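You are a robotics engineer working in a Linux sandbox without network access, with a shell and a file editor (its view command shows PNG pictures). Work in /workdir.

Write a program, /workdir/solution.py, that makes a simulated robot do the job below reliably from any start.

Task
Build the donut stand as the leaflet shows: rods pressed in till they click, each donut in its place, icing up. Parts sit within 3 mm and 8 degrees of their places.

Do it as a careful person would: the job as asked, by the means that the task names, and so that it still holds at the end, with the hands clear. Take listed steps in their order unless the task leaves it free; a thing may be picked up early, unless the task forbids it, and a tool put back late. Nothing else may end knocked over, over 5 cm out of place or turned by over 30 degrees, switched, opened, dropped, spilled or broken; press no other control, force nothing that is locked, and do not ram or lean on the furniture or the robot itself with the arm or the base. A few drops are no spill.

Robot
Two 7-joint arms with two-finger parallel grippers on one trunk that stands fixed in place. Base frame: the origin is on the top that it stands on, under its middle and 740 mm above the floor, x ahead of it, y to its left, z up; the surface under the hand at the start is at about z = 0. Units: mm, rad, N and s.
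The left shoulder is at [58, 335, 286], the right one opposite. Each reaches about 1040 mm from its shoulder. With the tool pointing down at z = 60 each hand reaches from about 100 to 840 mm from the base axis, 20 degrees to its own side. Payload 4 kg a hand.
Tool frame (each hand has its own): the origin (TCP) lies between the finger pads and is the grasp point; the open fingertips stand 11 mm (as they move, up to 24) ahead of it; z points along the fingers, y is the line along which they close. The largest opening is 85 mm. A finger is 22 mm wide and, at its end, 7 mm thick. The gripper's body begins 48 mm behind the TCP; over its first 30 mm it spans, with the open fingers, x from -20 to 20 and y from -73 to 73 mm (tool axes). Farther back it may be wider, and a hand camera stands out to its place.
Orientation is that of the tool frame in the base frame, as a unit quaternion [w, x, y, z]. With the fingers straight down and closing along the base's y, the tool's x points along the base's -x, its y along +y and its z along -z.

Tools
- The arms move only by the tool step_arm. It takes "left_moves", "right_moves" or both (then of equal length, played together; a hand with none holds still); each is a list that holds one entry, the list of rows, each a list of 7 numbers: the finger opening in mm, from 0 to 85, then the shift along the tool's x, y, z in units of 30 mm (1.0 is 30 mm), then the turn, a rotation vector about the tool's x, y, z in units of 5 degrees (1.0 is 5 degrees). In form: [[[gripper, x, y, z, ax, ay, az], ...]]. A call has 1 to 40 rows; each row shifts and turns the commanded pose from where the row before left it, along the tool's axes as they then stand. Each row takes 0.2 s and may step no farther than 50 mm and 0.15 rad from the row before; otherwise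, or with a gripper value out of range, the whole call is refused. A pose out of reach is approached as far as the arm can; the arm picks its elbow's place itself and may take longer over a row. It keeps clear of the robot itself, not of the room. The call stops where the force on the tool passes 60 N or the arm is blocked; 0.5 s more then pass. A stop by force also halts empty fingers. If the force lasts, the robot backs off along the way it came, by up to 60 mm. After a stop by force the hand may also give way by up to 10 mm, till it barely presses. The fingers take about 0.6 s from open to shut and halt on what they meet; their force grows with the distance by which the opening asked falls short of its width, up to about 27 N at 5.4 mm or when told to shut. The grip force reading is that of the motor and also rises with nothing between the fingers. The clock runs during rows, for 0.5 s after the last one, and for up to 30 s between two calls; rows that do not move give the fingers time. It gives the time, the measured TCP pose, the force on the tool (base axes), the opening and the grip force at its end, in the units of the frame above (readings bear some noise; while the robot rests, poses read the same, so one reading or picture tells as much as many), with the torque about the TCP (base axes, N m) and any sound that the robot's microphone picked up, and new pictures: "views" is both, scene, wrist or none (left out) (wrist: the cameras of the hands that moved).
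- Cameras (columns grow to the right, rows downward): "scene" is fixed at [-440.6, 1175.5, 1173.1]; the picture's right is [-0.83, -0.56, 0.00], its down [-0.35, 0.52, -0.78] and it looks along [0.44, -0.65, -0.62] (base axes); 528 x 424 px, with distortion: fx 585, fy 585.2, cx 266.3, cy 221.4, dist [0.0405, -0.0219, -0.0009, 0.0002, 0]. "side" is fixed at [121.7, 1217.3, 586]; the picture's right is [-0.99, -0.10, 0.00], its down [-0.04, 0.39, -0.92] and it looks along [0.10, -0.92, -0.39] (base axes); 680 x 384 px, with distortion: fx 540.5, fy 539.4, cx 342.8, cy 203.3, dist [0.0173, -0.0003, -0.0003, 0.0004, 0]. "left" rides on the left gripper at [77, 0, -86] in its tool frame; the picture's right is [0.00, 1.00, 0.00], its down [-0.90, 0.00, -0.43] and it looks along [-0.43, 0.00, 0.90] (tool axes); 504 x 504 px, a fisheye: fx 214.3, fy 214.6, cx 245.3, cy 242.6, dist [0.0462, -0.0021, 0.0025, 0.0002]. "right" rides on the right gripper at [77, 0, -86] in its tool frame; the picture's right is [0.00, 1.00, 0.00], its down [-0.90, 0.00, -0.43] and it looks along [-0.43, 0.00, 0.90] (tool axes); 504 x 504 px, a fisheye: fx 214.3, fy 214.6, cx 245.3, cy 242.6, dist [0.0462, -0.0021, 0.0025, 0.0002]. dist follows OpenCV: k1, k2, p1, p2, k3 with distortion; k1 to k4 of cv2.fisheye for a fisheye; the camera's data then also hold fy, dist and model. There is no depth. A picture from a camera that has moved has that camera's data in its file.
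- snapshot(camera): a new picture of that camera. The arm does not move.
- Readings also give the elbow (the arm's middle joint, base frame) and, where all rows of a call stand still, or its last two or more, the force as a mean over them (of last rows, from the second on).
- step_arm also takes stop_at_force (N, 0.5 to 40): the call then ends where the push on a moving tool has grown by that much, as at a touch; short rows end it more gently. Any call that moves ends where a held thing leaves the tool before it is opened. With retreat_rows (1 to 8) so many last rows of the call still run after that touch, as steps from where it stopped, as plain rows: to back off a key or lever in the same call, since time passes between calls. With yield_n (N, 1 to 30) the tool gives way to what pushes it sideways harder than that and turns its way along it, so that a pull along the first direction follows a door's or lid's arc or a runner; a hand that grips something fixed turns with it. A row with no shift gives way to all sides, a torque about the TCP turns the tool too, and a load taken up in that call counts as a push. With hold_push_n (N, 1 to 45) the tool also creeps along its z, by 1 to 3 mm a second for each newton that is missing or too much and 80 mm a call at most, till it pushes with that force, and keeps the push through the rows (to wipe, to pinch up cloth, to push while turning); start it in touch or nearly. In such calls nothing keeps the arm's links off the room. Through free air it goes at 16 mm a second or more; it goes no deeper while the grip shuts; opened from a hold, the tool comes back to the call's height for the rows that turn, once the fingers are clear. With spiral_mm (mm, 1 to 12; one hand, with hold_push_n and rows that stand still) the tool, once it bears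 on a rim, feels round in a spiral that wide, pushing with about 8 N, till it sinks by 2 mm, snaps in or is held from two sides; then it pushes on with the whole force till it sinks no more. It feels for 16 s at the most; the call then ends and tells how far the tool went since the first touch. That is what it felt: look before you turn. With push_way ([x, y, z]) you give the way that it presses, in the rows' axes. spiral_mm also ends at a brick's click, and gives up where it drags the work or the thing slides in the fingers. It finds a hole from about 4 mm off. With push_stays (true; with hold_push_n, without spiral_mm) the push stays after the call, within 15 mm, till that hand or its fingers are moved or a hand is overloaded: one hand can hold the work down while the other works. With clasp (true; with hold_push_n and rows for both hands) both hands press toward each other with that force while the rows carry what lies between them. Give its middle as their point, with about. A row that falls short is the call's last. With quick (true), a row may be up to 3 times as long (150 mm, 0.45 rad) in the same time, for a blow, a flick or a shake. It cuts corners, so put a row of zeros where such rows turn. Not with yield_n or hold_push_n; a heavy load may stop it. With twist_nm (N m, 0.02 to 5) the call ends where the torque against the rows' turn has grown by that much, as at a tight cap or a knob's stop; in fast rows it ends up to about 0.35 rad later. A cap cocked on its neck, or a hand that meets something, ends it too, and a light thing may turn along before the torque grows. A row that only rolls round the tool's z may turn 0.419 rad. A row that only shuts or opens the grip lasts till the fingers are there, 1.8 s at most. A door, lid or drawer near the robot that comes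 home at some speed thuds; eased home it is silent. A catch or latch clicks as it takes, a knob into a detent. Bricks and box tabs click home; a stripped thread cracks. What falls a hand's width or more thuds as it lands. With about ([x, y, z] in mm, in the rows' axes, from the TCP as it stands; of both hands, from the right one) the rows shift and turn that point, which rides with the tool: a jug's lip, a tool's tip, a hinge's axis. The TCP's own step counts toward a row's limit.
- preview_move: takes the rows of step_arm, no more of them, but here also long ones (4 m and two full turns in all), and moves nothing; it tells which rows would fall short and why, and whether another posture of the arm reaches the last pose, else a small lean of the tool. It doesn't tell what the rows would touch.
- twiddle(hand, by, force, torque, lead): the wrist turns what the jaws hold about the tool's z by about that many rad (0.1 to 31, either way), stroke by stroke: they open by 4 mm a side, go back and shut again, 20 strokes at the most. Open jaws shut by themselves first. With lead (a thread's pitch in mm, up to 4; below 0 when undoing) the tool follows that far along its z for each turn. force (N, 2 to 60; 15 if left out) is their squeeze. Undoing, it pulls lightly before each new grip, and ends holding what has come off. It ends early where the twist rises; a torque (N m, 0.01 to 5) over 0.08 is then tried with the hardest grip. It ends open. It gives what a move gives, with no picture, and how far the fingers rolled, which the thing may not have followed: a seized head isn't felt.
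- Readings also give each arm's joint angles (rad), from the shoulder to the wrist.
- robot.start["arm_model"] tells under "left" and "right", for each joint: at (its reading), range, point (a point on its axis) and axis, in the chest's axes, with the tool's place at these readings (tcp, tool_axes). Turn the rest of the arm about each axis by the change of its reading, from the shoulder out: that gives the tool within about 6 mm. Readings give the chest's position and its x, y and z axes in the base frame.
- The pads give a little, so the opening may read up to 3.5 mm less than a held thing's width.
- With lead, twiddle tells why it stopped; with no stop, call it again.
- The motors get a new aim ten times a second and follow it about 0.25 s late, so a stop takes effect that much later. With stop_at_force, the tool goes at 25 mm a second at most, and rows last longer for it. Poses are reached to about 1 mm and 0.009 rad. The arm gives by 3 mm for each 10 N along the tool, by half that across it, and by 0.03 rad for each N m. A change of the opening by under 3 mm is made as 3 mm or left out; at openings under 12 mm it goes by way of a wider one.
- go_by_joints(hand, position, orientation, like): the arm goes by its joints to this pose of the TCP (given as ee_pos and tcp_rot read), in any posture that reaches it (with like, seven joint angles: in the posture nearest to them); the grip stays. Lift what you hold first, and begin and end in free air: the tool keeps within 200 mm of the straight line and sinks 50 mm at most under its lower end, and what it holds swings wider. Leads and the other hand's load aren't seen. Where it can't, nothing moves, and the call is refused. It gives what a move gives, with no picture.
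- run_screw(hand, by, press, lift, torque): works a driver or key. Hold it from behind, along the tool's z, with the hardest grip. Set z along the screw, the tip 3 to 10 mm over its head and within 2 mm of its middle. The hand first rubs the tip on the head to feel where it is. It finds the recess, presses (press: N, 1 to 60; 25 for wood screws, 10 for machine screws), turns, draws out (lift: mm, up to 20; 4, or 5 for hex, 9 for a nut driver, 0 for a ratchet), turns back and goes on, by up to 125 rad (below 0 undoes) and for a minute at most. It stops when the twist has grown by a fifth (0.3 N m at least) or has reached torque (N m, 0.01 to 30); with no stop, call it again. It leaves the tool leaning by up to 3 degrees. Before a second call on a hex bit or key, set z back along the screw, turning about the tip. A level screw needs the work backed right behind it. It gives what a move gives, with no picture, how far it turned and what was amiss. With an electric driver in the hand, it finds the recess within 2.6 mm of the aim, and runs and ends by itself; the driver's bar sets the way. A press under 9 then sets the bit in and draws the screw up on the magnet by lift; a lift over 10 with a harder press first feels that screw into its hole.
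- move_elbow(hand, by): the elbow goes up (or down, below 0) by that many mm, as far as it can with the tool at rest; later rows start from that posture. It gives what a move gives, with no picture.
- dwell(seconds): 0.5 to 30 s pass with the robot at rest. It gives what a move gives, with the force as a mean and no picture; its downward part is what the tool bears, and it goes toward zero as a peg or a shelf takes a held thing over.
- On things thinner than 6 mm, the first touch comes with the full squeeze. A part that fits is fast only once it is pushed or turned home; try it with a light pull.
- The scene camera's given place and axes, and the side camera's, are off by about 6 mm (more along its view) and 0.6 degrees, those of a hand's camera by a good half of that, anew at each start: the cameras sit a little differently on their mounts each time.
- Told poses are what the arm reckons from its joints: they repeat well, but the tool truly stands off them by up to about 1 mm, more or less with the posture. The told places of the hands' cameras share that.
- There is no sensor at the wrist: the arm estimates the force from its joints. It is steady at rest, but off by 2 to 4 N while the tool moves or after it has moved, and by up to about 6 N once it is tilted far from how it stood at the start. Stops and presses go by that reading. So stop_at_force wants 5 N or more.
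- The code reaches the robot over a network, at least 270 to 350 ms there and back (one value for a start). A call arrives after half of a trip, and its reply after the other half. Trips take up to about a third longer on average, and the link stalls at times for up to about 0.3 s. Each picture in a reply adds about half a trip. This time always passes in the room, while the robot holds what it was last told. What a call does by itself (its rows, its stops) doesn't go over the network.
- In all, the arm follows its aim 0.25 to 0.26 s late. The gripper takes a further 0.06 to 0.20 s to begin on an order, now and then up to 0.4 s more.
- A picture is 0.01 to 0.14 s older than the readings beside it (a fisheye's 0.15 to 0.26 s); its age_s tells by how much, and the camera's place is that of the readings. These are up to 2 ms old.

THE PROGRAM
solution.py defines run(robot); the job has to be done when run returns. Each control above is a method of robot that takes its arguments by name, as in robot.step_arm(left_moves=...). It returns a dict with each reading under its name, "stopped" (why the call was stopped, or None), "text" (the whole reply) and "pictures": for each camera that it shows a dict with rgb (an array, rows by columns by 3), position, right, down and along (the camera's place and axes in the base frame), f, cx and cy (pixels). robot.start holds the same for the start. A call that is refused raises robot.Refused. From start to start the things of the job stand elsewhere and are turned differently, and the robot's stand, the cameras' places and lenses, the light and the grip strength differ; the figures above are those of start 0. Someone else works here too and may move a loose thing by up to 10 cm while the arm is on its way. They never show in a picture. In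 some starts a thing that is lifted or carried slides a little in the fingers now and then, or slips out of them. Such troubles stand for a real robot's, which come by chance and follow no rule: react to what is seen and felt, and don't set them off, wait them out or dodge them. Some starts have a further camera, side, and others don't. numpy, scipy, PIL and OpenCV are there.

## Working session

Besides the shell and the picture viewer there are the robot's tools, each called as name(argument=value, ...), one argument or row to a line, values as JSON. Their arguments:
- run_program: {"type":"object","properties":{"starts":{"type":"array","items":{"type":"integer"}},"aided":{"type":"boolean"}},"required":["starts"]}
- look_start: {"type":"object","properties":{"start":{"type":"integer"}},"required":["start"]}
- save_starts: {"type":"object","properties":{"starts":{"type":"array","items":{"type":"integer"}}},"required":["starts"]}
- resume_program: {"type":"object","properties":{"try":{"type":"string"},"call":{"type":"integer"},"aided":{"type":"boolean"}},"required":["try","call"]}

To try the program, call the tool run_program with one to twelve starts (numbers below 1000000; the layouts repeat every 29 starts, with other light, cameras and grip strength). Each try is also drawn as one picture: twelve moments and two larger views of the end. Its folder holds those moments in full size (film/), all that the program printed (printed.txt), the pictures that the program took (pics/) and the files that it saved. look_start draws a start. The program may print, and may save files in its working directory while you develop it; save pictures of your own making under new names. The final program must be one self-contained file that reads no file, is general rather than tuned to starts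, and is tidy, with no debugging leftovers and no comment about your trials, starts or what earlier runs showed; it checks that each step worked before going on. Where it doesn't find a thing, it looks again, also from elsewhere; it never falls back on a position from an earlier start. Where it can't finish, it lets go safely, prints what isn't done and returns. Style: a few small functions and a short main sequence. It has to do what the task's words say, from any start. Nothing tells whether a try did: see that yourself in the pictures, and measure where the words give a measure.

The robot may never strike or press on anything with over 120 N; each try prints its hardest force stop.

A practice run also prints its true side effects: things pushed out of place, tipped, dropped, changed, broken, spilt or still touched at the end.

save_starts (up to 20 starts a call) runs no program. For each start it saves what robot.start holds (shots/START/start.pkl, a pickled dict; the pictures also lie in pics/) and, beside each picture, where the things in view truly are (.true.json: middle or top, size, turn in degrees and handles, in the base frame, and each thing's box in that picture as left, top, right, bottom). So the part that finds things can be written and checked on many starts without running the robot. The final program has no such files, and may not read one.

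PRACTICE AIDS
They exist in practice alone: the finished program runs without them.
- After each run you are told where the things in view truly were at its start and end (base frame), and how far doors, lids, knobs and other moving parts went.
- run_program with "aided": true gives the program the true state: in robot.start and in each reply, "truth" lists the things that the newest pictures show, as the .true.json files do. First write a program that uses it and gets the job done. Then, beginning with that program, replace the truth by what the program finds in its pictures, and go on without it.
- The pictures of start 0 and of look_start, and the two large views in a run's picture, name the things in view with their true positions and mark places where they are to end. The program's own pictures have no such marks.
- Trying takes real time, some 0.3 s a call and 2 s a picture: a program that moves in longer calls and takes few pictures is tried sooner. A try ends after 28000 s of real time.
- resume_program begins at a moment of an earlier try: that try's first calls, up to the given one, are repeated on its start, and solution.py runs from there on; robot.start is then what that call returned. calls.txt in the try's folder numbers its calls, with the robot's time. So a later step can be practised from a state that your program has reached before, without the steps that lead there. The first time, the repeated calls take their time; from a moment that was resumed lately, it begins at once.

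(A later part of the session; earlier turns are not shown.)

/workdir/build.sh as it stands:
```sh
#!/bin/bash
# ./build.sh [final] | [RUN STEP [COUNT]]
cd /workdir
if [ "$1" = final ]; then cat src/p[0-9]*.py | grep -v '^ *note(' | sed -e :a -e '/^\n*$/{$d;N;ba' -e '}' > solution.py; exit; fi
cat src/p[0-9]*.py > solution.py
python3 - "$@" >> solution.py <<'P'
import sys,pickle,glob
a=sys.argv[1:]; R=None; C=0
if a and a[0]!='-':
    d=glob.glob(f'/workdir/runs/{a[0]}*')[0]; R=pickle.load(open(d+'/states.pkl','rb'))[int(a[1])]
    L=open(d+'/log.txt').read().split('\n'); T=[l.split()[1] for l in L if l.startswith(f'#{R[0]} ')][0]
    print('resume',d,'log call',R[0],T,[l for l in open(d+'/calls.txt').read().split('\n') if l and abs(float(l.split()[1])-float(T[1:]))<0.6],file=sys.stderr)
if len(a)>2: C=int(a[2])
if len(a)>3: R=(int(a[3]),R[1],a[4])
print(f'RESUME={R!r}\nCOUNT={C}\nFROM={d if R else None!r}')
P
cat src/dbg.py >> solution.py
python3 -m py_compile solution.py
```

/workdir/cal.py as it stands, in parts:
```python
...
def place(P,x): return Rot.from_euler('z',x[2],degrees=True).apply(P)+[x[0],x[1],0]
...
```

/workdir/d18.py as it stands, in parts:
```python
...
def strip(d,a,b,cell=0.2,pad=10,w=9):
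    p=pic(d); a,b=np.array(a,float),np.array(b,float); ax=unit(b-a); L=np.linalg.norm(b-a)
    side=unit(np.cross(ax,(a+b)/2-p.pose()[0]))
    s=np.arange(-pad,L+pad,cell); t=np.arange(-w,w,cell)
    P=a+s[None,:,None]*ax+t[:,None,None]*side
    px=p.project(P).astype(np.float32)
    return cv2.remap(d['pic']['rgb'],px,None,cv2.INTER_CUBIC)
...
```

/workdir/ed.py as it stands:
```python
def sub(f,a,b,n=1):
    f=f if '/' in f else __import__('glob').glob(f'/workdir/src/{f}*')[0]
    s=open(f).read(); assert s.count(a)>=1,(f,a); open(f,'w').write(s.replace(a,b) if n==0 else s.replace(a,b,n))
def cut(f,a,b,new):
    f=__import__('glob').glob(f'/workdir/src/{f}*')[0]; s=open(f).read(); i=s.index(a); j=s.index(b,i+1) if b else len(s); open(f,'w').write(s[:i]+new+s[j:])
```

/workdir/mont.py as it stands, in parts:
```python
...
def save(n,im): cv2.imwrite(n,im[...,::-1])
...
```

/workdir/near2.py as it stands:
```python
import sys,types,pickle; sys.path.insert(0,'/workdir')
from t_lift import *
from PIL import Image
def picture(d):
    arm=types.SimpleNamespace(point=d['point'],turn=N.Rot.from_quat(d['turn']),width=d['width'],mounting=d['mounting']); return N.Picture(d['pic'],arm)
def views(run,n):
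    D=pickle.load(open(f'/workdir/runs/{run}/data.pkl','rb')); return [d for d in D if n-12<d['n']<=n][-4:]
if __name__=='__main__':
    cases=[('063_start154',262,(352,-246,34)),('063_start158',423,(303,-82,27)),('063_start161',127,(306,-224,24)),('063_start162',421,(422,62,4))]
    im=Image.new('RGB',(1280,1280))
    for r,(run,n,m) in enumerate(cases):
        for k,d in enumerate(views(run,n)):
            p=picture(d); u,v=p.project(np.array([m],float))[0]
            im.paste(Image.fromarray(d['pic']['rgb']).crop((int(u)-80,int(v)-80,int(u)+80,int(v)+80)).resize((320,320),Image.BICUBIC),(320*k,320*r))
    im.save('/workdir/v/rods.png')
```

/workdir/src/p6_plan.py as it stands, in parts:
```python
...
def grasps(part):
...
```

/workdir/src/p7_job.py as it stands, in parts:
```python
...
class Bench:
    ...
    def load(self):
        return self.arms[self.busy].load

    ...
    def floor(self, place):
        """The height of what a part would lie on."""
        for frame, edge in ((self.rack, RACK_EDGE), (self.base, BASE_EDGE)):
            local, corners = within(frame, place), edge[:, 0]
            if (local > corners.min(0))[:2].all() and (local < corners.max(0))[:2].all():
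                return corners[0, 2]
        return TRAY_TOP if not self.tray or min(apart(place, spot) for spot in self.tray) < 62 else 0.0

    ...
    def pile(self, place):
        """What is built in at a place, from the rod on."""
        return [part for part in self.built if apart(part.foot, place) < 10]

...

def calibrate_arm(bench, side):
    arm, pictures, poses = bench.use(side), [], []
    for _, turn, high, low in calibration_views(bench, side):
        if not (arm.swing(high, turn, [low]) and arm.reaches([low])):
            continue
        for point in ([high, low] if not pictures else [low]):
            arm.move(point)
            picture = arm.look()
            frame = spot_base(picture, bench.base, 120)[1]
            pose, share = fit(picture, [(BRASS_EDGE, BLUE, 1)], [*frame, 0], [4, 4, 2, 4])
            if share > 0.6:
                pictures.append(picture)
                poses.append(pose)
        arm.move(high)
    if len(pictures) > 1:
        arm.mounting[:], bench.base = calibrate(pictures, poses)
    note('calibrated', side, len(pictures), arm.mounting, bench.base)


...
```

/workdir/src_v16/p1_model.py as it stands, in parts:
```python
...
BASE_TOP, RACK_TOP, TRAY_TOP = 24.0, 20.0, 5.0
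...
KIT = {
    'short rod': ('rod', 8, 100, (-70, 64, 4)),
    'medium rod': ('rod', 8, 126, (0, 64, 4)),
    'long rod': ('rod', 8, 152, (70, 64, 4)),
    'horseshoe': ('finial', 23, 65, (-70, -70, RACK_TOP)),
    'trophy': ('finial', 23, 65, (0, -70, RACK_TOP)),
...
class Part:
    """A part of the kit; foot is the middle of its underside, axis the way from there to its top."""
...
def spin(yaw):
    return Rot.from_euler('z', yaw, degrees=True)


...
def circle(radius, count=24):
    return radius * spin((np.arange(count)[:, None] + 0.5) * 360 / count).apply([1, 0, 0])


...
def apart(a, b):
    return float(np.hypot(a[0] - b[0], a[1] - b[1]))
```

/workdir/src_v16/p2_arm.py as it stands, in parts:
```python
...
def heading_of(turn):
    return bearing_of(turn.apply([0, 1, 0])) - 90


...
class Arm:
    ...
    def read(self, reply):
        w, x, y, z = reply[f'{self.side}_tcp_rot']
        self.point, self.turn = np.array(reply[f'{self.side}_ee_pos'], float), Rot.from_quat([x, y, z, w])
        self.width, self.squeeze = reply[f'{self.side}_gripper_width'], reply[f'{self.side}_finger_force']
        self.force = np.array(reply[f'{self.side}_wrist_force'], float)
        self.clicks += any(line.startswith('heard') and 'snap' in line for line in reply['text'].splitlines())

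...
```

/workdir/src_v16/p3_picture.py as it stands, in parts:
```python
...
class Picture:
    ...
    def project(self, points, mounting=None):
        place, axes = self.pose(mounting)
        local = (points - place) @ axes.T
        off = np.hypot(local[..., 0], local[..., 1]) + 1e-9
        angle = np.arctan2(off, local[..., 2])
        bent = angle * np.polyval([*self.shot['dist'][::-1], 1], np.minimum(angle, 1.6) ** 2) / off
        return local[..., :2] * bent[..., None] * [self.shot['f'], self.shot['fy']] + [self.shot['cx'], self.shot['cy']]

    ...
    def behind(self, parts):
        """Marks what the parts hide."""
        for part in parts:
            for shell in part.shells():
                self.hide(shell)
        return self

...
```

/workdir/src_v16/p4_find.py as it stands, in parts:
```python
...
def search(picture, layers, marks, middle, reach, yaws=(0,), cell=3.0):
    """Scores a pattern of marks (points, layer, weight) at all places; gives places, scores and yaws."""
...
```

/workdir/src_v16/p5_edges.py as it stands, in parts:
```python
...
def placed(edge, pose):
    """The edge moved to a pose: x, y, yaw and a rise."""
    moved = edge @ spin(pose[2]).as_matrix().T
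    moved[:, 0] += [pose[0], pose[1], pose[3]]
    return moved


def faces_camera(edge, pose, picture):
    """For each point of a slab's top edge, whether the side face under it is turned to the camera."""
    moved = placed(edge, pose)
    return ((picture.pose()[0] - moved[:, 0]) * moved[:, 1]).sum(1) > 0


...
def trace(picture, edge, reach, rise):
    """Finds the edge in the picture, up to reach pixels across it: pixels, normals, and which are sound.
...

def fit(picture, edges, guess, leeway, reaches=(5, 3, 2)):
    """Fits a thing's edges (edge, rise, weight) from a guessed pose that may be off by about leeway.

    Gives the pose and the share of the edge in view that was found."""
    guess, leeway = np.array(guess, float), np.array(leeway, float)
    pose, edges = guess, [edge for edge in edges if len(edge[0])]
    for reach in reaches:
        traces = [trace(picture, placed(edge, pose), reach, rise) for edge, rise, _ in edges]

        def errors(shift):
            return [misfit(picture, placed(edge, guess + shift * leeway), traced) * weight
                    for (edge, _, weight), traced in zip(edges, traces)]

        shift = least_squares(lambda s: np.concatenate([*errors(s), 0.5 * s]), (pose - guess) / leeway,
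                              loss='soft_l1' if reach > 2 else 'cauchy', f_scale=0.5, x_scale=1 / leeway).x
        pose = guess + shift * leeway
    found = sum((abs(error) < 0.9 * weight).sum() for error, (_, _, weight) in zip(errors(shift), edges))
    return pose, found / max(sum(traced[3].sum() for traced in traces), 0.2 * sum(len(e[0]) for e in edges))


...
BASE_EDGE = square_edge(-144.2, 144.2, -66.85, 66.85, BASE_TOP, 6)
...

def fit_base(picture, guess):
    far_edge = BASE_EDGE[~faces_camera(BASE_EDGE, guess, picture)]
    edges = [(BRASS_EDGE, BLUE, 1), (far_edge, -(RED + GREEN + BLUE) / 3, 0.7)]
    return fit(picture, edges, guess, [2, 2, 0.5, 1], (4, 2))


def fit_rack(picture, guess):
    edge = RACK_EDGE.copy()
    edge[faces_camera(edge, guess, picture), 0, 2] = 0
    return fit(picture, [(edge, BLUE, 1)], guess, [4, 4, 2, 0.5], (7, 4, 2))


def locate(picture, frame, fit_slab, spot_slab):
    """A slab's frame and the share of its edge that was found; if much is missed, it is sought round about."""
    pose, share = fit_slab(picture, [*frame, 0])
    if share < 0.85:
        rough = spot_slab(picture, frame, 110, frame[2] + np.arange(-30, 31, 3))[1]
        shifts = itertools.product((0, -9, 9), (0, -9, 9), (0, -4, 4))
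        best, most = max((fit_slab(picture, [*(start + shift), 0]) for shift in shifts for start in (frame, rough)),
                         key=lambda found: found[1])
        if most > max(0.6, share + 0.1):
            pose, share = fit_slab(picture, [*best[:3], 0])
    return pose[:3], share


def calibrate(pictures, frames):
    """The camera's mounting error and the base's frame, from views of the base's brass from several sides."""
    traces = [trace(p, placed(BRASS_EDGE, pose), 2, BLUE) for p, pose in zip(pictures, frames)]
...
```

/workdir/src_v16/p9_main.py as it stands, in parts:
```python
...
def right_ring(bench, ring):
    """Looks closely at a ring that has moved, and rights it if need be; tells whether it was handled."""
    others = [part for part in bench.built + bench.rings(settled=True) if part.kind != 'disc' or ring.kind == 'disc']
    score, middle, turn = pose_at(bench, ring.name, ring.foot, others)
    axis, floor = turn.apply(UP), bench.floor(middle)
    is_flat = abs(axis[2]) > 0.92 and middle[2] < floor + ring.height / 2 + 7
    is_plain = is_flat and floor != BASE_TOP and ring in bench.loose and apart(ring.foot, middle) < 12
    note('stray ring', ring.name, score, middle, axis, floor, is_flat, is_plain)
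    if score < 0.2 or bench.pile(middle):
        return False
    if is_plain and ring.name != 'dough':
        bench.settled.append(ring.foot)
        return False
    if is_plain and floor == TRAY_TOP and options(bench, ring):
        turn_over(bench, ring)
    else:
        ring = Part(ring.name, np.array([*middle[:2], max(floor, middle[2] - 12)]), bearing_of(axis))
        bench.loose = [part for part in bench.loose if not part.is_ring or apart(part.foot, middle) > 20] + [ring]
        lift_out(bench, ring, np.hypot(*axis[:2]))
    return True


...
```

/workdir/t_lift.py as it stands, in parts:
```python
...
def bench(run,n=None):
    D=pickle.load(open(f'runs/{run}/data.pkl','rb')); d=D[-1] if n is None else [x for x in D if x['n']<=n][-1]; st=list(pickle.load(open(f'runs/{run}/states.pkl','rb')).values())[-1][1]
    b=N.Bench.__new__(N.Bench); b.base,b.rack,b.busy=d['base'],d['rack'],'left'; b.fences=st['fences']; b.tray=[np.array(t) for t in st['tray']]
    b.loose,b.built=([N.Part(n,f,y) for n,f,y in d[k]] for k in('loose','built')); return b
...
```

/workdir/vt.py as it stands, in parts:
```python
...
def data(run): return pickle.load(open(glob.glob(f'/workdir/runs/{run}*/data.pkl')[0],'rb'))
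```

View /workdir/v/pv.png

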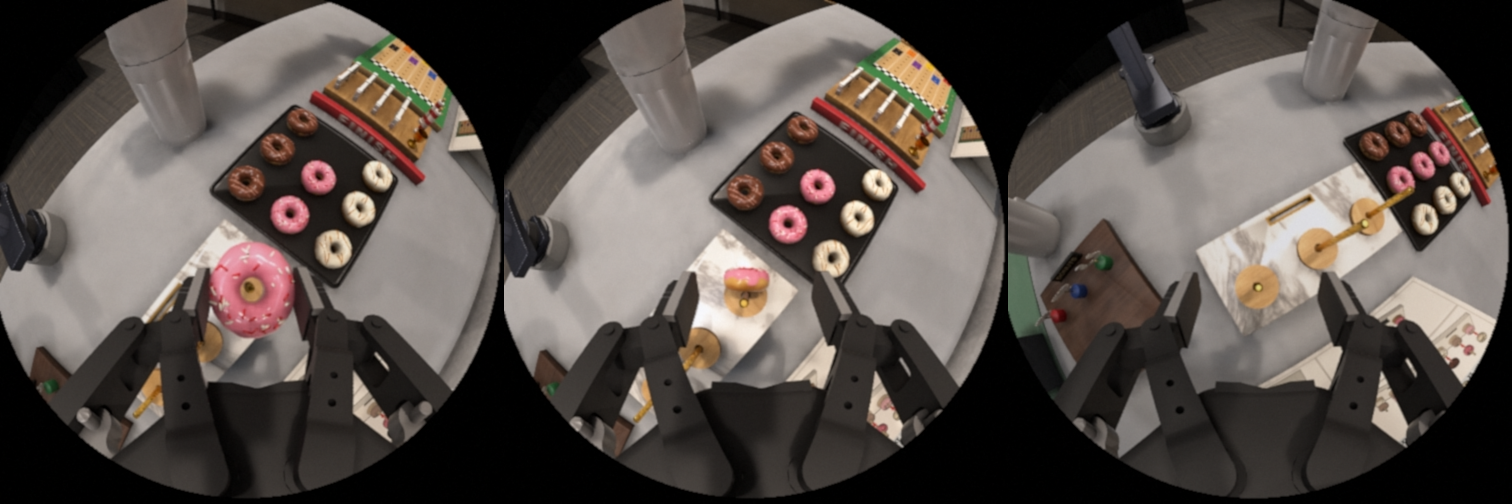

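```bash
cd /workdir && cat > t182.py <<'E'
from near2 import *
import cv2
D=pickle.load(open('/workdir/runs/067_start182/data.pkl','rb'))
d=D[44]; p=picture(d)
parts=[N.Part(n,f,y) for n,f,y in d['loose']+d['built']]
g=[g for g in N.grasps(N.Part('strawberry',np.zeros(3))) if g.pitch==-36][0]
foot=d['point']-N.spin(40).apply(g.offset)
p.behind(parts+[N.Part('strawberry',foot)])
print([ (t['centre'],t['yaw']) for t in d['truth'] if 'base' in t['name']], d['base'])
im=Image.new('RGB',(1500,750))
for i,s in enumerate(([0,0,0],[-1.1,15.2,0.14])):
    pose,share=N.fit_base(p,[*(d['base']+s),0]); print(pose[:3]-d['base'],share)
    c=np.array(Image.fromarray((d['pic']['rgb']*(0.5+0.5*p.open[...,None])).astype('uint8')).crop((100,180,350,430)).resize((750,750),Image.BICUBIC))
    far=N.BASE_EDGE[~N.faces_camera(N.BASE_EDGE,pose,p)]
    for e,r in ((N.BRASS_EDGE,N.BLUE),(far,-np.ones(3)/3)):
        E=N.placed(e,pose); px,nn,sound,seen=N.trace(p,E,2,r); q=p.project(E[:,0]); ok=sound&(abs(((q-px)*nn).sum(1))<.9)
        print(len(e),seen.sum(),ok.sum())
        for (a,b),o,s_ in zip(q,ok,seen): cv2.circle(c,(int((a-100+.5)*3),int((b-180+.5)*3)),2,(0,255,0) if o else (255,0,0) if s_ else (0,0,255),-1)
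    im.paste(Image.fromarray(c),(750*i,0))
im.save('v/pv.png')
E
python3 t182.py; python3 - <<'E'
import glob,re
n=0
for f in sorted(glob.glob('/workdir/runs/0[3-6]*/log.txt')):
    step='';tr=False
    for l in open(f):
        if 'STEP' in l: step=l.split('STEP')[1].strip(); tr=False
        if 'TROUBLE' in l: tr=True
        m=re.search(r' (base|rack) \[(\S+) (\S+) (\S+)\] (\S+)',l)
        if m:
            n+=1; x,y,a,s=map(float,m.groups()[1:])
            if ((x*x+y*y)**.5>3.5 or s<0.6) and not tr and m[1]=='base': print(f[14:27],step,l.strip())
print(n)
E
```

```text
[([318.0, 101.0, 12.0], -89.0)] [317.80616133 100.67638691 270.72268752]
[-0.96940007 -0.04130412  0.14271105] 0.7014388489208633
134 10 8
144 37 32
[-1.23262963 15.66914357  0.25338203] 0.847457627118644
134 12 7
144 48 44
046_start101/ 8 vanilla right #368 t722 base [-0.50 -0.53 -0.09] 0.32
046_start102/ 6 strawberry left #302 t586 base [-0.57 30.94 -0.28] 0.90
046_start102/ 8 vanilla right #471 t907 base [1.20 -0.25 -0.07] 0.14
046_start102/ 11 chocolate right #583 t1087 base [0.39 -0.19 -0.12] 0.11
046_start103/ 5 disc right #264 t542 base [0.06 -0.13 -0.19] 0.16
046_start103/ 6 strawberry left #300 t604 base [0.64 1.39 0.09] 0.07
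046_start103/ 8 vanilla right #372 t746 base [-0.75 -1.13 -0.08] 0.14
046_start103/ 11 chocolate right #480 t934 base [-0.30 -1.19 -0.01] 0.14
046_start104/ 6 strawberry left #296 t588 base [0.43 -0.82 0.02] 0.13
046_start23/l 3 disc left #204 t454 base [0.68 -0.47 0.18] 0.49
046_start23/l 6 strawberry left #308 t644 base [0.20 -0.46 0.23] 0.47
046_start23/l 8 vanilla right #382 t796 base [-0.18 -0.41 -0.06] 0.07
046_start23/l 9 vanilla left #420 t855 base [-0.30 -0.68 0.07] 0.18
046_start23/l 12 chocolate left #540 t1066 base [0.06 -0.08 0.17] 0.23
046_start26/l 8 vanilla right #395 t800 base [0.83 -1.27 -0.01] 0.14
048_start106/ 3 disc left #196 t425 base [-0.16 1.45 0.11] 0.38
048_start106/ 9 vanilla left #495 t1000 base [-0.68 0.43 0.12] 0.52
049_start110/ 3 disc left #202 t452 base [-0.00 0.01 0.00] 0.07
049_start110/ 6 strawberry left #307 t646 base [-0.15 0.22 -0.03] 0.04
049_start110/ 9 vanilla left #427 t843 base [-0.25 0.35 -0.00] 0.34
049_start110/ 12 chocolate left #563 t1112 base [-0.54 0.22 -0.06] 0.41
049_start113/ 8 vanilla right #386 t736 base [-0.62 -1.50 -0.02] 0.23
049_start113/ 11 chocolate right #497 t933 base [-0.56 -1.53 -0.04] 0.23
053_start119/ 6 strawberry left #314 t623 base [-0.07 0.37 0.01] 0.52
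053_start120/ 6 strawberry left #295 t626 base [-0.97 0.55 0.08] 0.22
053_start121/ 9 chocolate right #1248 t2227 base [-1.43 -0.19 0.13] 0.22
055_start123/ 12 chocolate left #563 t1081 base [-1.28 -0.27 0.11] 0.58
057_start138/ 6 strawberry left #307 t592 base [-0.55 0.64 -0.15] 0.45
057_start139/ 3 disc left #208 t449 base [-0.16 -0.83 0.15] 0.40
057_start139/ 6 strawberry left #311 t632 base [0.52 0.43 0.16] 0.25
057_start139/ 12 chocolate left #614 t1133 base [-0.73 0.74 -0.03] 0.11
057_start142/ 8 vanilla right #381 t746 base [-0.52 -1.17 -0.06] 0.20
057_start142/ 11 chocolate right #492 t949 base [-0.44 -1.08 -0.05] 0.22
065_start168/ 3 disc left #201 t441 base [-0.33 0.26 0.02] 0.13
065_start168/ 6 strawberry left #309 t626 base [-0.46 0.01 0.06] 0.09
065_start168/ 8 vanilla right #387 t757 base [1.16 -0.42 -0.16] 0.14
065_start168/ 9 vanilla left #426 t813 base [0.44 0.62 0.04] 0.40
065_start168/ 12 chocolate left #541 t1006 base [0.14 1.03 -0.06] 0.59
065_start169/ 6 strawberry left #337 t640 base [0.42 1.76 0.14] 0.34
065_start171/ 8 vanilla right #392 t759 base [0.67 -0.09 -0.12] 0.09
065_start174/ 8 vanilla right #382 t748 base [0.77 -0.02 -0.13] 0.49
065_start176/ 9 vanilla left #660 t1321 base [0.43 1.03 -0.02] 0.54
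067_start178/ 12 chocolate left #528 t967 base [-0.42 -0.20 0.01] 0.54
067_start181/ 12 chocolate left #568 t1083 base [1.31 -0.70 -0.29] 0.59
067_start182/ 6 strawberry left #302 t606 base [-1.12 15.19 0.14] 0.81
067_start184/ 6 strawberry left #347 t681 base [0.90 0.49 0.04] 0.54
067_start185/ 3 disc left #205 t431 base [-1.43 -0.01 0.11] 0.22
067_start185/ 6 strawberry left #309 t620 base [-0.32 0.34 0.06] 0.13
067_start185/ 12 chocolate left #545 t1026 base [-0.10 -0.50 0.16] 0.14
4578
```

View /workdir/v/pv.png

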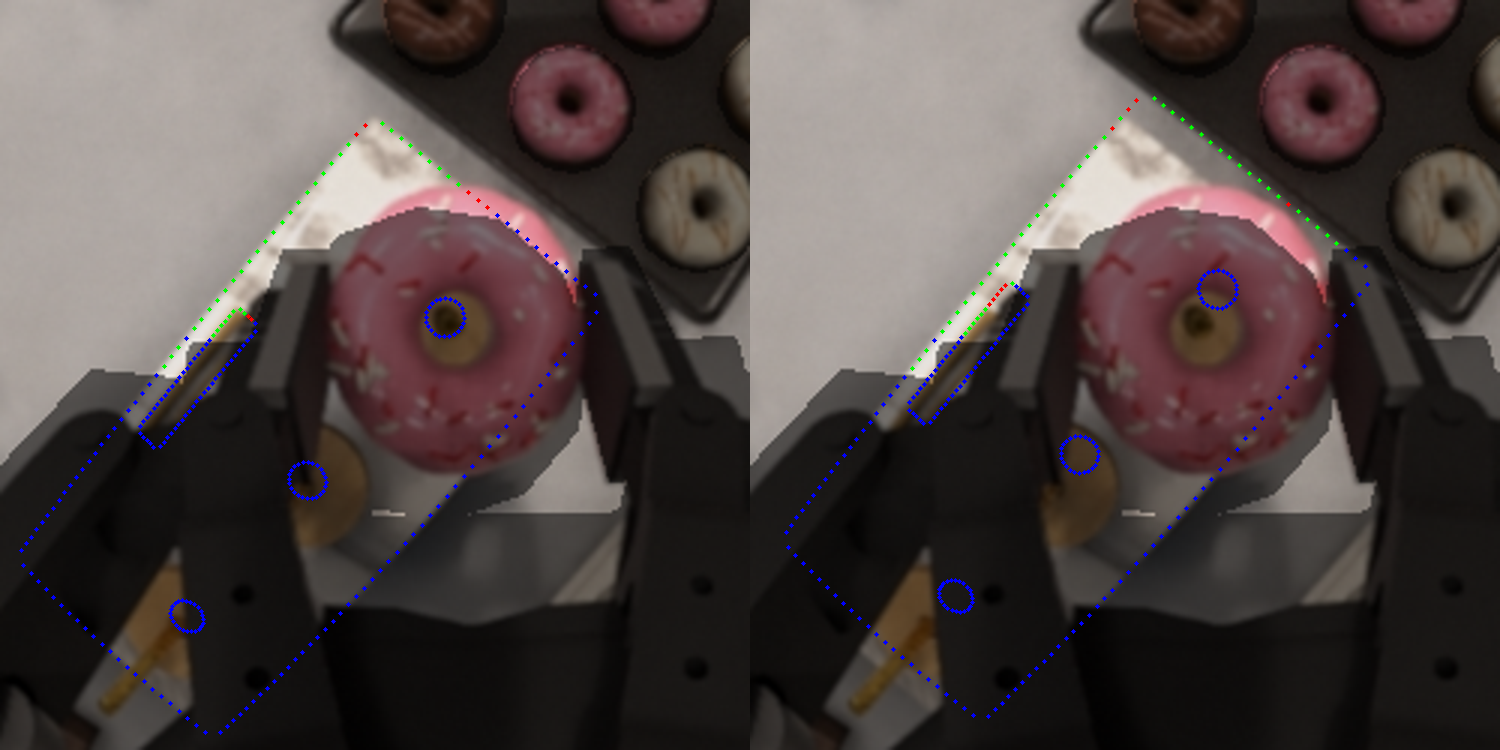

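```bash
cd /workdir && n=$(grep -n "STEP 14" runs/067_start182/log.txt | head -1 | cut -d: -f1); sed -n "$n,\$p" runs/067_start182/log.txt | grep -v " \. \| base \| rack " | cut -c1-170 | head -60; cat exp_force.py
```

```text
#679 t1347 STEP 14 strawberry middle
#679 t1347 TROUBLE it is not to be seen, or no hand has room at it
#682 t1353 picture 113
#684 t1360 picture 114
#687 t1371 picture 115
#687 t1371 stock [281.95 -235.22 283.05] 19
#687 t1371 LOOSE True [('dou', 272, 259, 5)] TRUE [('str', 272, 255, 33, 118)]
#691 t1382 picture 116
#693 t1385 picture 117
#695 t1388 picture 118
#697 t1391 picture 119
#699 t1395 TRUE near [('str', 272, 255, 33, 118)]
#699 t1395 stray ring dough 0.40 [271.34 258.21 31.92] [-0.07 0.82 0.57] 5.00 False False
#699 t1395 take dough right 0 54 180 1.20
#713 t1435 felt 49 48.00 3.33
#713 t1435 grip 48.00 3.30 [-0.04 0.09 0.47]
#716 t1439 set 200 0.51
#727 t1465 picture 120
#729 t1471 picture 121
#732 t1483 picture 122
#732 t1483 stock [281.95 -235.22 283.05] 19
#732 t1483 LOOSE True [('dou', 298, -161, 20)] TRUE [('str', 299, -162, 33, 180)]
#737 t1498 picture 123
#739 t1501 picture 124
#741 t1503 picture 125
#743 t1506 picture 126
#745 t1510 TRUE near [('str', 299, -162, 33, 180)]
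#745 t1510 stray ring dough 0.41 [297.21 -163.60 33.12] [0.12 0.02 -0.99] 20.00 True True
#745 t1510 take dough right 9 54 160 0.43
#758 t1544 felt 49 48.00 2.45
#758 t1544 grip 48.00 2.90 [-0.48 0.62 1.09]
#761 t1548 set 240 0.39
#772 t1575 picture 127
#774 t1581 picture 128
#777 t1593 picture 129
#777 t1593 stock [281.95 -235.22 283.05] 19
#777 t1593 LOOSE True [('dou', 339, -217, 20)] TRUE [('str', 341, -220, 33, 180)]
#782 t1608 picture 130
#784 t1611 picture 131
#786 t1613 picture 132
#788 t1616 picture 133
#790 t1620 TRUE near [('str', 341, -220, 33, 180)]
#790 t1620 stray ring dough 0.51 [339.82 -220.09 33.92] [-0.13 -0.10 0.99] 20.00 True True
#790 t1620 take dough right 0 54 340 0.60
#803 t1654 felt 49 49.60 2.43
#803 t1654 grip 49.60 1.90 [0.28 -0.01 0.86]
#806 t1659 set 0 0.39
#817 t1687 picture 134
#819 t1694 picture 135
#822 t1705 picture 136
#822 t1705 stock [281.95 -235.22 283.05] 19
#822 t1705 LOOSE True [('dou', 160, 117, 0)] TRUE [('str', 158, 118, 13, 180)]
#826 t1716 picture 137
#828 t1719 picture 138
#830 t1722 picture 139
#832 t1725 picture 140
#833 t1727 TRUE near [('str', 158, 118, 13, 180)]
#833 t1727 stray ring dough 0.58 [157.12 119.18 14.45] [0.03 -0.01 -1.00] 0.00 True True
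#833 t1727 take dough left 9 54 180 0.57
#846 t1766 felt 49 48.40 2.45

_build=build_in; _DROPS=collections.Counter(); _SINCE={}
def _wanted(b,name):
    if 'finial' in FORCE and name==('rose','horseshoe','trophy')[int(abs(b.tray[0][0]+b.tray[0][1])*10)%3]: return FORCE['finial']
    if 'rod' in FORCE and name==('short rod','medium rod','long rod')[int(abs(b.tray[0][0]+b.tray[0][1])*10)%3]: return FORCE['rod']
    return FORCE.get(name,0) if name not in ('finial','rod') else 0
def build_in(b,place):
    part=b.load.part; arm=b.load.arm; goal=b.goal(part.name,place)
    if _DROPS[part.name]<_wanted(b,part.name):
        _DROPS[part.name]+=1; _SINCE[part.name]=b.setbacks[part.name]; rng=np.random.default_rng(int(abs(b.base[0]*1000))+sum(_DROPS.values()))
        mode=rng.uniform()
        if mode<0.15 and goal.kind!='rod':
            _S['hover']=1; return _build(b,place)
        s=rng.uniform(0.0,0.9); spot=np.array([*(arm.aim[:2]*(1-s)+s*goal.foot[:2]+rng.uniform(-40,40,2)*s),arm.aim[2]+5])
        if mode<0.55 and goal.kind=='donut': s=0.3; spot=arm.aim+[*rng.uniform(-45,45,2),5]
        arm.glide(spot,spin(rng.uniform(-70,70)*s)*arm.facing*Rot.from_euler('xy',rng.normal(0,5,2),degrees=True))
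        arm.grip(min(85,arm.width+8)); note('FORCED',arm.point)
        raise Slipped('forced drop')
    return _build(b,place)
_ms=measure_stray
def measure_stray(b,name,spot):
    r=_ms(b,name,spot)
    if KIT[name][0]=='finial': note('TRUE',str([(t['centre'],t['yaw'],t['tilt']) for t in _S['truth'] or [] if name in t['name']]))
    return r
def _play(b):
    part=b.built[-1]
    blocks=[k for k in b.blocks(part) if apart(k,part.foot)>5 or k[6]>part.foot[2]+1]
    arm,_,g,way=go_over(b,ways_to(b,part,grasps(part),blocks))
    arm.move(way.low+2*UP,10,stop_at_force=7); mid=arm.aim
    for s in (1,-1,1,-1):
        arm.move(mid+s*13*arm.facing.apply([0,1,0]),CREEP,stop_at_force=5); d=(arm.point-mid)@arm.facing.apply([0,1,0]); f=np.linalg.norm(arm.force)
        arm.move(mid); arm.look()
        note('PLAY',d,f,part.foot,str([t['centre'][:2] for t in _S['truth'] if 'chocolate' in t['name'] and apart(t['centre'],part.foot)<10]))
    way.leave(arm)
_ds=do_step
class _GiveUp(Exception): pass
def do_step(b,name,place):
    if _S.get('over'): return
    try: _ds(b,name,place)
    except (Trouble,_GiveUp) as t: print('GAVE UP',name); note('GAVE UP',name); _S['over']=1
    if FORCE.get('play') and (name,place)==('chocolate','right'):
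        try: _play(b)
        except Trouble as t: note('PLAY failed',t); b.arms[b.busy].rise()
_mg=make_good
def make_good(b,name,place):
    if b.setbacks[name]>_SINCE.get(name,0)+4: raise _GiveUp()
    return _mg(b,name,place)

_carry=carry
def carry(b,goal,grasp):
    way=_carry(b,goal,grasp)
    if _S.pop('hover',0):
        arm=b.load.arm; arm.grip(min(85,arm.width+8)); note('FORCED hover',arm.point); raise Slipped('forced drop')
    return way
_la=look_again
def _tilted(): return str([(t['name'][:3],*map(int,t['centre']),t['tilt']) for t in _S['truth'] or [] if ('donut' in t['name'] or 'disc' in t['name']) and 3<t['tilt']])
def look_again(b,name):
    r=_la(b,name)
    if KIT[name][0] in ('disc','donut'): note('LOOSE',b.is_complete(),str([(p.name[:3],*map(int,p.foot.round())) for p in b.rings(False)]),'TRUE',_tilted())
    return r
_pa=pose_at
def pose_at(b,name,spot,others):
    r=_pa(b,name,spot,others)
    if not KIT[name][3]: note('TRUE near',str([(t['name'][:3],*map(int,t['centre']),t['tilt']) for t in _S['truth'] or [] if apart(t['centre'],r[1])<45]))
    return r
```

```bash
cd /workdir && n=$(grep -n "STEP 14" runs/067_start182/log.txt | head -1 | cut -d: -f1); sed -n "$n,\$p" runs/067_start182/log.txt | grep -v " \. \| base \| rack \|picture\|stock\|felt\|near" | cut -c1-170 | sed -n 20,90p; cat t_shove.py | head -20; python3 - <<'E'
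import pickle
S=pickle.load(open('/workdir/runs/067_start182/states.pkl','rb'))[14][1]; print([[round(v) for v in t] for t in S['tray']],S['fences'])
E
```

```text
#833 t1727 take dough left 9 54 180 0.57
#846 t1766 grip 48.40 2.60 [-0.67 -0.22 0.56]
#849 t1771 set 220 0.36
#866 t1822 LOOSE True [('dou', 324, -150, 20)] TRUE [('str', 325, -151, 33, 180)]
#879 t1851 stray ring dough 0.44 [324.09 -152.41 34.29] [-0.04 -0.06 1.00] 20.00 True True
#879 t1851 take dough right 0 54 0 0.59
#892 t1886 grip 48.00 3.90 [0.31 0.41 0.79]
#895 t1892 set 60 0.56
#911 t1941 LOOSE True [('dou', 356, -292, 20)] TRUE [('str', 356, -291, 33, 180)]
#911 t1941 TROUBLE it is not to be seen, or no hand has room at it
#920 t1969 LOOSE True [('dou', 356, -292, 20)] TRUE [('str', 356, -291, 33, 180)]
#933 t1996 stray ring dough 0.53 [354.98 -290.42 35.33] [-0.12 0.05 0.99] 20.00 True True
#933 t1996 take dough right 9 54 60 0.43
#946 t2028 grip 48.40 2.10 [-0.28 -0.18 1.08]
#949 t2033 set 220 0.38
#965 t2072 LOOSE True [('dou', 324, -152, 20)] TRUE [('str', 326, -154, 33, 180)]
#978 t2100 stray ring dough 0.46 [324.39 -154.29 35.03] [-0.18 -0.17 0.97] 20.00 True True
#978 t2100 take dough right 9 54 340 0.44
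#991 t2134 grip 47.70 3.20 [-0.38 -0.20 0.68]
#994 t2139 set 120 0.41
#1010 t2186 LOOSE True [('dou', 358, -292, 20)] TRUE [('str', 358, -291, 33, 180)]
#1023 t2213 stray ring dough 0.52 [357.02 -290.87 34.10] [-0.13 0.07 0.99] 20.00 True True
#1023 t2213 take dough right 9 54 0 0.47
#1036 t2244 grip 47.70 2.40 [-0.55 -0.41 0.81]
#1039 t2250 set 220 0.38
#1055 t2294 LOOSE True [('dou', 327, -155, 20)] TRUE [('str', 329, -156, 33, 180)]
#1068 t2320 stray ring dough 0.45 [327.21 -156.89 33.70] [0.05 0.03 -1.00] 20.00 True True
#1068 t2320 take dough right 0 54 40 0.57
#1081 t2353 grip 49.60 2.10 [0.29 0.09 -0.22]
#1084 t2358 set 60 0.56
#1100 t2402 LOOSE True [('dou', 356, -289, 20)] TRUE [('str', 357, -289, 33, 180)]
#1113 t2429 stray ring dough 0.53 [355.68 -288.81 34.51] [-0.13 0.06 0.99] 20.00 True True
#1113 t2429 take dough right -9 54 180 0.52
#1126 t2468 grip 48.40 1.90 [-0.35 -0.27 0.20]
#1129 t2472 set 60 0.41
#1145 t2530 LOOSE True [('dou', 320, -149, 20)] TRUE [('str', 321, -151, 33, 180)]
#1145 t2530 TROUBLE it is not to be seen, or no hand has room at it
#1154 t2557 LOOSE True [('dou', 323, -152, 20)] TRUE [('str', 321, -151, 33, 180)]
#1167 t2588 stray ring dough 0.46 [319.10 -151.28 31.32] [0.14 0.02 0.99] 20.00 True True
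#1167 t2588 take dough right 0 54 180 0.62
#1180 t2621 grip 48.40 2.90 [0.70 0.28 1.08]
#1183 t2625 set 240 0.54
#1199 t2665 LOOSE True [('dou', 341, -221, 20)] TRUE [('str', 342, -221, 33, 180)]
#1212 t2693 stray ring dough 0.54 [340.55 -220.56 33.19] [0.05 0.03 -1.00] 20.00 True True
#1212 t2693 take dough right 9 54 240 0.42
#1225 t2727 grip 48.00 2.00 [-0.62 -0.12 0.12]
#1228 t2732 set 220 0.39
#1244 t2775 LOOSE True [('dou', 167, 122, 0)] TRUE [('str', 164, 120, 13, 180)]
#1255 t2799 stray ring dough 0.58 [163.67 121.02 14.95] [-0.04 0.02 -1.00] 0.00 True True
#1255 t2799 take dough left 9 54 20 0.72
#1268 t2837 grip 49.60 1.60 [-0.56 -0.14 -0.64]
#1271 t2843 set 220 0.36
#1288 t2890 LOOSE True [('dou', 324, -153, 20)] TRUE [('str', 323, -152, 33, 180)]
#1301 t2918 stray ring dough 0.46 [321.28 -153.12 34.78] [-0.10 -0.06 0.99] 20.00 True True
#1301 t2918 take dough right 0 54 0 0.60
#1314 t2951 grip 49.60 1.50 [-0.28 0.22 1.11]
#1317 t2956 set 60 0.56
#1333 t3002 LOOSE True [('dou', 354, -288, 20)] TRUE [('str', 353, -289, 33, 180)]
#1346 t3029 stray ring dough 0.51 [352.21 -287.84 33.27] [-0.10 0.01 1.00] 20.00 True True
#1346 t3029 take dough right 9 54 320 0.46
#1359 t3060 grip 48.00 1.20 [-0.53 -0.07 0.04]
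#1362 t3064 set 220 0.38
#1378 t3106 LOOSE True [('dou', 328, -153, 20)] TRUE [('str', 326, -151, 33, 180)]
#1378 t3106 TROUBLE it is not to be seen, or no hand has room at it
#1379 t3109 GAVE UP strawberry
from t_lift import *
import collections
np.set_printoptions(precision=0,suppress=True)
def go_over(b,ch):
    import inspect
    pushes=inspect.currentframe().f_back.f_locals['pushes']
    seen=set()
    for c,s,p,g,w in sorted(ch,key=lambda c:c[0]):
        if p in seen: continue
        seen.add(p)
        moved=N.Part(PART.name,PART.foot+0.85*pushes[p],PART.yaw,PART.axis); b.update(moved)
        print('    %.1f'%c,s,g.pitch,'from',p.foot-PART.along(.5),'push',pushes[p],'grasps then',len(N.ways_to(b,moved,N.grasps(moved),b.blocks(moved))))
        if len(seen)==3: break
    raise Stop
N.go_over=go_over
def bench2(run):
    st=list(pickle.load(open(f'runs/{run}/states.pkl','rb')).values())[-1][1]
    b=N.Bench.__new__(N.Bench); b.base,b.rack,b.busy=np.array(st['base']),np.array(st['rack']),'right'; b.fences=st['fences']; b.tray=[np.array(t) for t in st['tray']]
    b.loose,b.built=([N.Part(n,np.array(f),y) for n,f,y in st[k]] for k in('loose','built')); b.setbacks=collections.Counter()
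    import re
[[393, 311, 5], [392, 391, 5], [315, 310, 5], [314, 388, 5], [388, 470, 5], [310, 466, 5], [237, 308, 5], [236, 386, 5], [231, 466, 5]] [(300.0, 765.0, 0.0, 500.0, 200.0, 0.0, 100.0), (300.0, -600.8058249632402, 0.0, 500.0, 200.0, 0.0, 70.0)]
```

```bash
cd /workdir && python3 - <<'E'
import pickle,glob
for f in sorted(glob.glob('/workdir/runs/06[57]*/states.pkl')):
    S=list(pickle.load(open(f,'rb')).values())[0][1]; print(f[14:26],sum(t[2]==5 for t in S['tray']),end='; ')
E
grep -n "== TRAY_TOP\|== BASE_TOP\|!= BASE_TOP\|== RACK_TOP\| in (0, 1)" src/*.py; cat ed.py; cat t_lift.py | head
```

```text
065_start168 9; 065_start169 9; 065_start170 0; 065_start171 9; 065_start172 0; 065_start173 9; 065_start174 9; 065_start175 9; 065_start176 0; 065_start177 8; 067_start178 9; 067_start179 9; 067_start180 9; 067_start181 9; 067_start182 0; 067_start183 9; 067_start184 0; 067_start185 9; src/p8_hand.py:353:        load.bring(np.array([*goal.foot[:2], level + (55 if level == BASE_TOP else 35)]))
src/p9_main.py:150:    direct = [(part, stood(spot)) for spot in spots if name != 'sign' or part.axis[2] in (0, 1)]
src/p9_main.py:220:        return room > 0, min(45, clearance(place.foot[None], blocks)), place.foot[2] == TRAY_TOP, room
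src/p9_main.py:269:    is_plain = is_flat and floor != BASE_TOP and ring in bench.loose and apart(ring.foot, middle) < 12
src/p9_main.py:276:    if is_plain and floor == TRAY_TOP and options(bench, ring):
def sub(f,a,b,n=1):
    f=f if '/' in f else __import__('glob').glob(f'/workdir/src/{f}*')[0]
    s=open(f).read(); assert s.count(a)>=1,(f,a); open(f,'w').write(s.replace(a,b) if n==0 else s.replace(a,b,n))
def cut(f,a,b,new):
    f=__import__('glob').glob(f'/workdir/src/{f}*')[0]; s=open(f).read(); i=s.index(a); j=s.index(b,i+1) if b else len(s); open(f,'w').write(s[:i]+new+s[j:])
import pickle,sys,time,numpy as np,importlib.util
spec=importlib.util.spec_from_file_location('N','/workdir/solution.py'); N=importlib.util.module_from_spec(spec); sys.modules['N']=N; spec.loader.exec_module(N)
class Stop(Exception): pass
def go_over(b,ch):
    print('   choices',len(ch),[(round(c,1),s,g.pitch,w.heading,g.offset.round().tolist()) for c,s,p,g,w in sorted(ch,key=lambda c:c[0])[:3]]); raise Stop
N.go_over=go_over
def bench(run,n=None):
    D=pickle.load(open(f'runs/{run}/data.pkl','rb')); d=D[-1] if n is None else [x for x in D if x['n']<=n][-1]; st=list(pickle.load(open(f'runs/{run}/states.pkl','rb')).values())[-1][1]
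    b=N.Bench.__new__(N.Bench); b.base,b.rack,b.busy=d['base'],d['rack'],'left'; b.fences=st['fences']; b.tray=[np.array(t) for t in st['tray']]
    b.loose,b.built=([N.Part(n,f,y) for n,f,y in d[k]] for k in('loose','built')); return b
```

```bash
cd /workdir && python3 - <<'E'
import glob,re
R=[]
for f in sorted(glob.glob('/workdir/runs/0[56]*/log.txt')):
    L=open(f).read().split('\n')
    for i,l in enumerate(L):
        if 'stray ring' in l and 'TRUE near' in L[i-1]:
            s=float(l.split()[5]); 
            if s<0.3: R.append((s,f[14:26],l.split('ring')[1][:75],L[i-1].split('near')[1][:110]))
for r in sorted(R): print(*r)
E
ls -la runs/06[4-7]*/data.pkl | wc -l; nproc; free -g | head -2
```

```text
-0.11 060_start147  vanilla -0.11 [293.21 230.77 32.01] [-0.11 0.13 -0.99] 5.00 False False  [('van', 287, 242, 18, 0)]
-0.07 060_start145  strawberry -0.07 [308.83 79.43 27.42] [-0.05 0.12 0.99] 24.00 True False  []
-0.07 060_start147  vanilla -0.07 [327.44 39.49 19.27] [-0.14 -0.10 -0.98] 24.00 True False  [('oak', 319, 12, 30, 180)]
0.0 060_start149  dough 0 [115.40 -380.82 20.00] [0.00 0.00 1.00] 0.00 False False  [('cho', 123, -379, 26, 90)]
0.0 060_start149  dough 0 [116.91 -379.89 20.00] [0.00 0.00 1.00] 0.00 False False  [('cho', 123, -379, 26, 90)]
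0.12 067_start182  strawberry 0.12 [314.08 230.58 27.35] [0.21 -0.14 -0.97] 24.00 True False  [('oak', 332, 196, 30, 0), ('str', 320, 212, 61, 90)]
0.16 067_start182  strawberry 0.16 [320.44 209.26 56.31] [0.64 -0.52 0.56] 24.00 False False  [('oak', 332, 196, 30, 0), ('str', 320, 212, 61, 90)]
0.18 060_start145  strawberry 0.18 [281.09 307.15 30.26] [0.80 -0.44 0.42] 5.00 False False  [('str', 279, 308, 31, 90)]
0.21 060_start148  disc 0.21 [245.65 -64.82 39.99] [0.16 0.25 0.95] 5.00 False False  [('cho', 241, -65, 18, 0), ('oak', 245, -66, 37, 0)]
0.23 060_start148  disc 0.23 [243.69 -65.43 40.01] [-0.00 -0.30 -0.95] 5.00 False False  [('cho', 241, -65, 18, 0), ('oak', 243, -67, 37, 0)]
0.23 060_start148  disc 0.23 [245.96 -64.52 40.60] [-0.18 -0.21 -0.96] 5.00 False False  [('cho', 241, -65, 18, 0), ('oak', 245, -66, 37, 0)]
0.23 060_start148  disc 0.23 [247.46 -65.27 41.35] [0.38 0.17 0.91] 5.00 False False  [('cho', 241, -65, 18, 0), ('oak', 245, -65, 37, 0)]
0.25 059_start145  vanilla 0.25 [243.77 -6.72 36.37] [-0.82 0.57 0.06] 24.00 True  [('van', 254, -13, 43, 20)]
0.25 059_start145  vanilla 0.25 [259.30 -6.09 37.46] [-0.63 -0.73 0.26] 24.00 True  [('van', 254, -13, 43, 20)]
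0.26 059_start145  vanilla 0.26 [244.72 -7.31 38.53] [-0.76 0.63 0.12] 24.00 True  [('van', 254, -13, 43, 20)]
0.26 059_start145  vanilla 0.26 [259.36 -6.19 38.23] [-0.62 -0.74 0.28] 24.00 True  [('van', 254, -13, 43, 20)]
27
2
               total        used        free      shared  buff/cache   available
Mem:               3           0           3           0           0           3
```

```bash
cd /workdir && python3 - <<'E'
import glob,re
for f in sorted(glob.glob('/workdir/runs/0*/log.txt')):
    step='';tr=False
    for l in open(f):
        if 'STEP' in l: step=l.split('STEP')[1].strip(); tr=False
        if 'TROUBLE' in l: tr=True
        m=re.search(r' (base|rack) \[(\S+) (\S+) (\S+)\] (\S+)$',l)
        if m:
            try: x,y,a,s=map(float,m.groups()[1:])
            except: continue
            if 7<(x*x+y*y)**.5<200 and s>.45: print(f[14:27],step,'T' if tr else '',l.strip())
E
```

```text
046_start102/ 6 strawberry left  #302 t586 base [-0.57 30.94 -0.28] 0.90
046_start102/ 6 strawberry left T #323 t629 base [2.22 -30.26 0.19] 0.90
047_start11/l 0 rose  #71 t202 rack [-5.03 -6.04 -0.78] 0.99
048_start108/ 2 short rod right T #253 t527 base [-30.93 -2.90 0.06] 0.98
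053_start122/ 15 rose right T #710 t1351 base [6.94 2.11 0.07] 0.87
054_start122/ 1 short rod right T #401 t1025 base [7.75 -0.69 0.16] 0.86
057_start138/ 15 rose right T #776 t1509 rack [5.27 -7.79 3.00] 1.00
057_start138/ 15 rose right T #921 t1938 rack [-5.60 -31.97 5.13] 1.00
057_start138/ 15 rose right T #980 t2111 rack [76.16 67.16 27.95] 1.00
058_start149/ 0 medium rod left  #56 t165 rack [-5.13 -5.14 1.48] 0.99
059_start148/ 0 medium rod left  #71 t200 rack [-6.51 -4.06 -1.79] 0.86
063_start152/ 0 medium rod left T #273 t728 rack [-10.04 -2.83 1.92] 0.95
063_start160/ 0 medium rod left  #71 t195 rack [-8.08 -0.30 -0.34] 0.97
064_start166/ 0 medium rod left T #214 t531 base [-16.72 4.10 -7.32] 0.95
067_start180/ 18 sign slot T #1196 t2569 base [8.44 16.54 0.07] 0.61
067_start180/ 18 sign slot T #1306 t2815 base [-8.62 -13.94 0.07] 0.97
067_start182/ 6 strawberry left  #302 t606 base [-1.12 15.19 0.14] 0.81
067_start182/ 6 strawberry left T #324 t653 base [1.36 -13.01 0.01] 0.97
```

```bash
cd /workdir && cp -r src src_v17 && python3 - <<'E'
from ed import *
sub('p5_',"def fit(picture, edges, guess, leeway, reaches=(5, 3, 2)):","def fit(picture, edges, guess, leeway, reaches=(5, 3, 2), view=0.2):")
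sub('p5_',"Gives the pose and the share of the edge in view that was found.","Gives the pose and the share of the edge in view that was found, taking at least view of it to be in view.")
sub('p5_',"0.2 * sum(len(e[0]) for e in edges))","view * sum(len(e[0]) for e in edges))")
sub('p5_',"def fit_base(picture, guess):","def fit_base(picture, guess, view=0.2):")
sub('p5_',"[2, 2, 0.5, 1], (4, 2))","[2, 2, 0.5, 1], (4, 2), view)")
sub('p5_',"def fit_rack(picture, guess):","def fit_rack(picture, guess, view=0.2):")
sub('p5_',"[4, 4, 2, 0.5], (7, 4, 2))","[4, 4, 2, 0.5], (7, 4, 2), view)")
cut('p5_','def locate','def calibrate','''def locate(picture, frame, fit_slab, spot_slab):
    """A slab's frame and the share of its edge that was found. If much is missed, it is sought round about;
    but a single corner does not show that it has moved, since it may be another thing's."""
    pose, share = fit_slab(picture, [*frame, 0])
    if share < 0.85:
        rough = spot_slab(picture, frame, 110, frame[2] + np.arange(-30, 31, 3))[1]
        starts = [[*(start + shift), 0] for start in (frame, rough)
                  for shift in itertools.product((0, -9, 9), (0, -9, 9), (0, -4, 4))]
        best, most = max((fit_slab(picture, start, view=0.45) for start in starts), key=lambda found: found[1])
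        if most > max(0.65, share + 0.15):
            pose, share = fit_slab(picture, [*best[:3], 0])
    return pose[:3], share


''')
sub('p9',"place.foot[2] == TRAY_TOP, room","bench.floor(place.foot) == TRAY_TOP, room")
sub('p9',"if score < 0.2 or bench.pile(middle)","if score < 0.15 or bench.pile(middle)")
E
./build.sh - 0 0; cat > t_loc.py <<'E'
from near2 import *
import re,sys
rng=np.random.default_rng(0)
for run in sys.argv[1:]:
    D=pickle.load(open(f'/workdir/runs/{run}/data.pkl','rb')); L=open(f'/workdir/runs/{run}/log.txt').read().split('\n'); out=[]; fj=0
    for i,l in enumerate(L):
        if re.search(r' base \[',l) and 'picture' in L[i-1] and 'rack' not in L[i+1]:
            k=int(L[i-1].split()[-1]); d=D[k]; p=picture(d); parts=[N.Part(n,f,y) for n,f,y in d['loose']+d['built']]
            name=d['step'][0]; held=not any('tried' in x for x in L[i-14:i] ) or any(' set ' in x for x in L[i-9:i]); T=N.Rot.from_quat(d['turn'])
            if held and N.KIT[name][3] is None:
                h=N.heading_of(T); g=min(N.grasps(N.Part(name,np.zeros(3))),key=lambda g:(N.spin(h)*g.turn*T.inv()).magnitude())
                parts.append(N.Part(name,d['point']-N.spin(h).apply(g.offset)))
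            p.behind(parts)
            f,s=N.locate(p,d['base'],N.fit_base,N.spot_base)
            if N.apart(f,d['base'])>4 and s>.45: print('FALSE',run,k,f-d['base'],s)
            if k%3==0:
                g,s2=N.locate(p,d['base']+rng.uniform(-1,1,3)*[40,40,8],N.fit_base,N.spot_base)
                e=N.apart(g,d['base']); out.append(('h' if held else '')+('+' if e<3.5 and s2>.45 else '.' if s2<=.45 else 'X%.2f'%s2))
    print(run,' '.join(out),flush=True)
E
(timeout 570 python3 t_loc.py 067_start182 065_start168 067_start185 > o1.txt 2>&1 &  timeout 570 python3 t_loc.py 065_start171 067_start181 065_start174 > o2.txt 2>&1; wait); cat o1.txt o2.txt
```

```text
067_start182 + h+ + h+ + + + + + + + +
065_start168 + h+ . h+
067_start185 + h+ . h+ + + +
065_start171 + h+ + h+
067_start181 + h+ + h. h+ h+ +
065_start174 + h+ + h+
```

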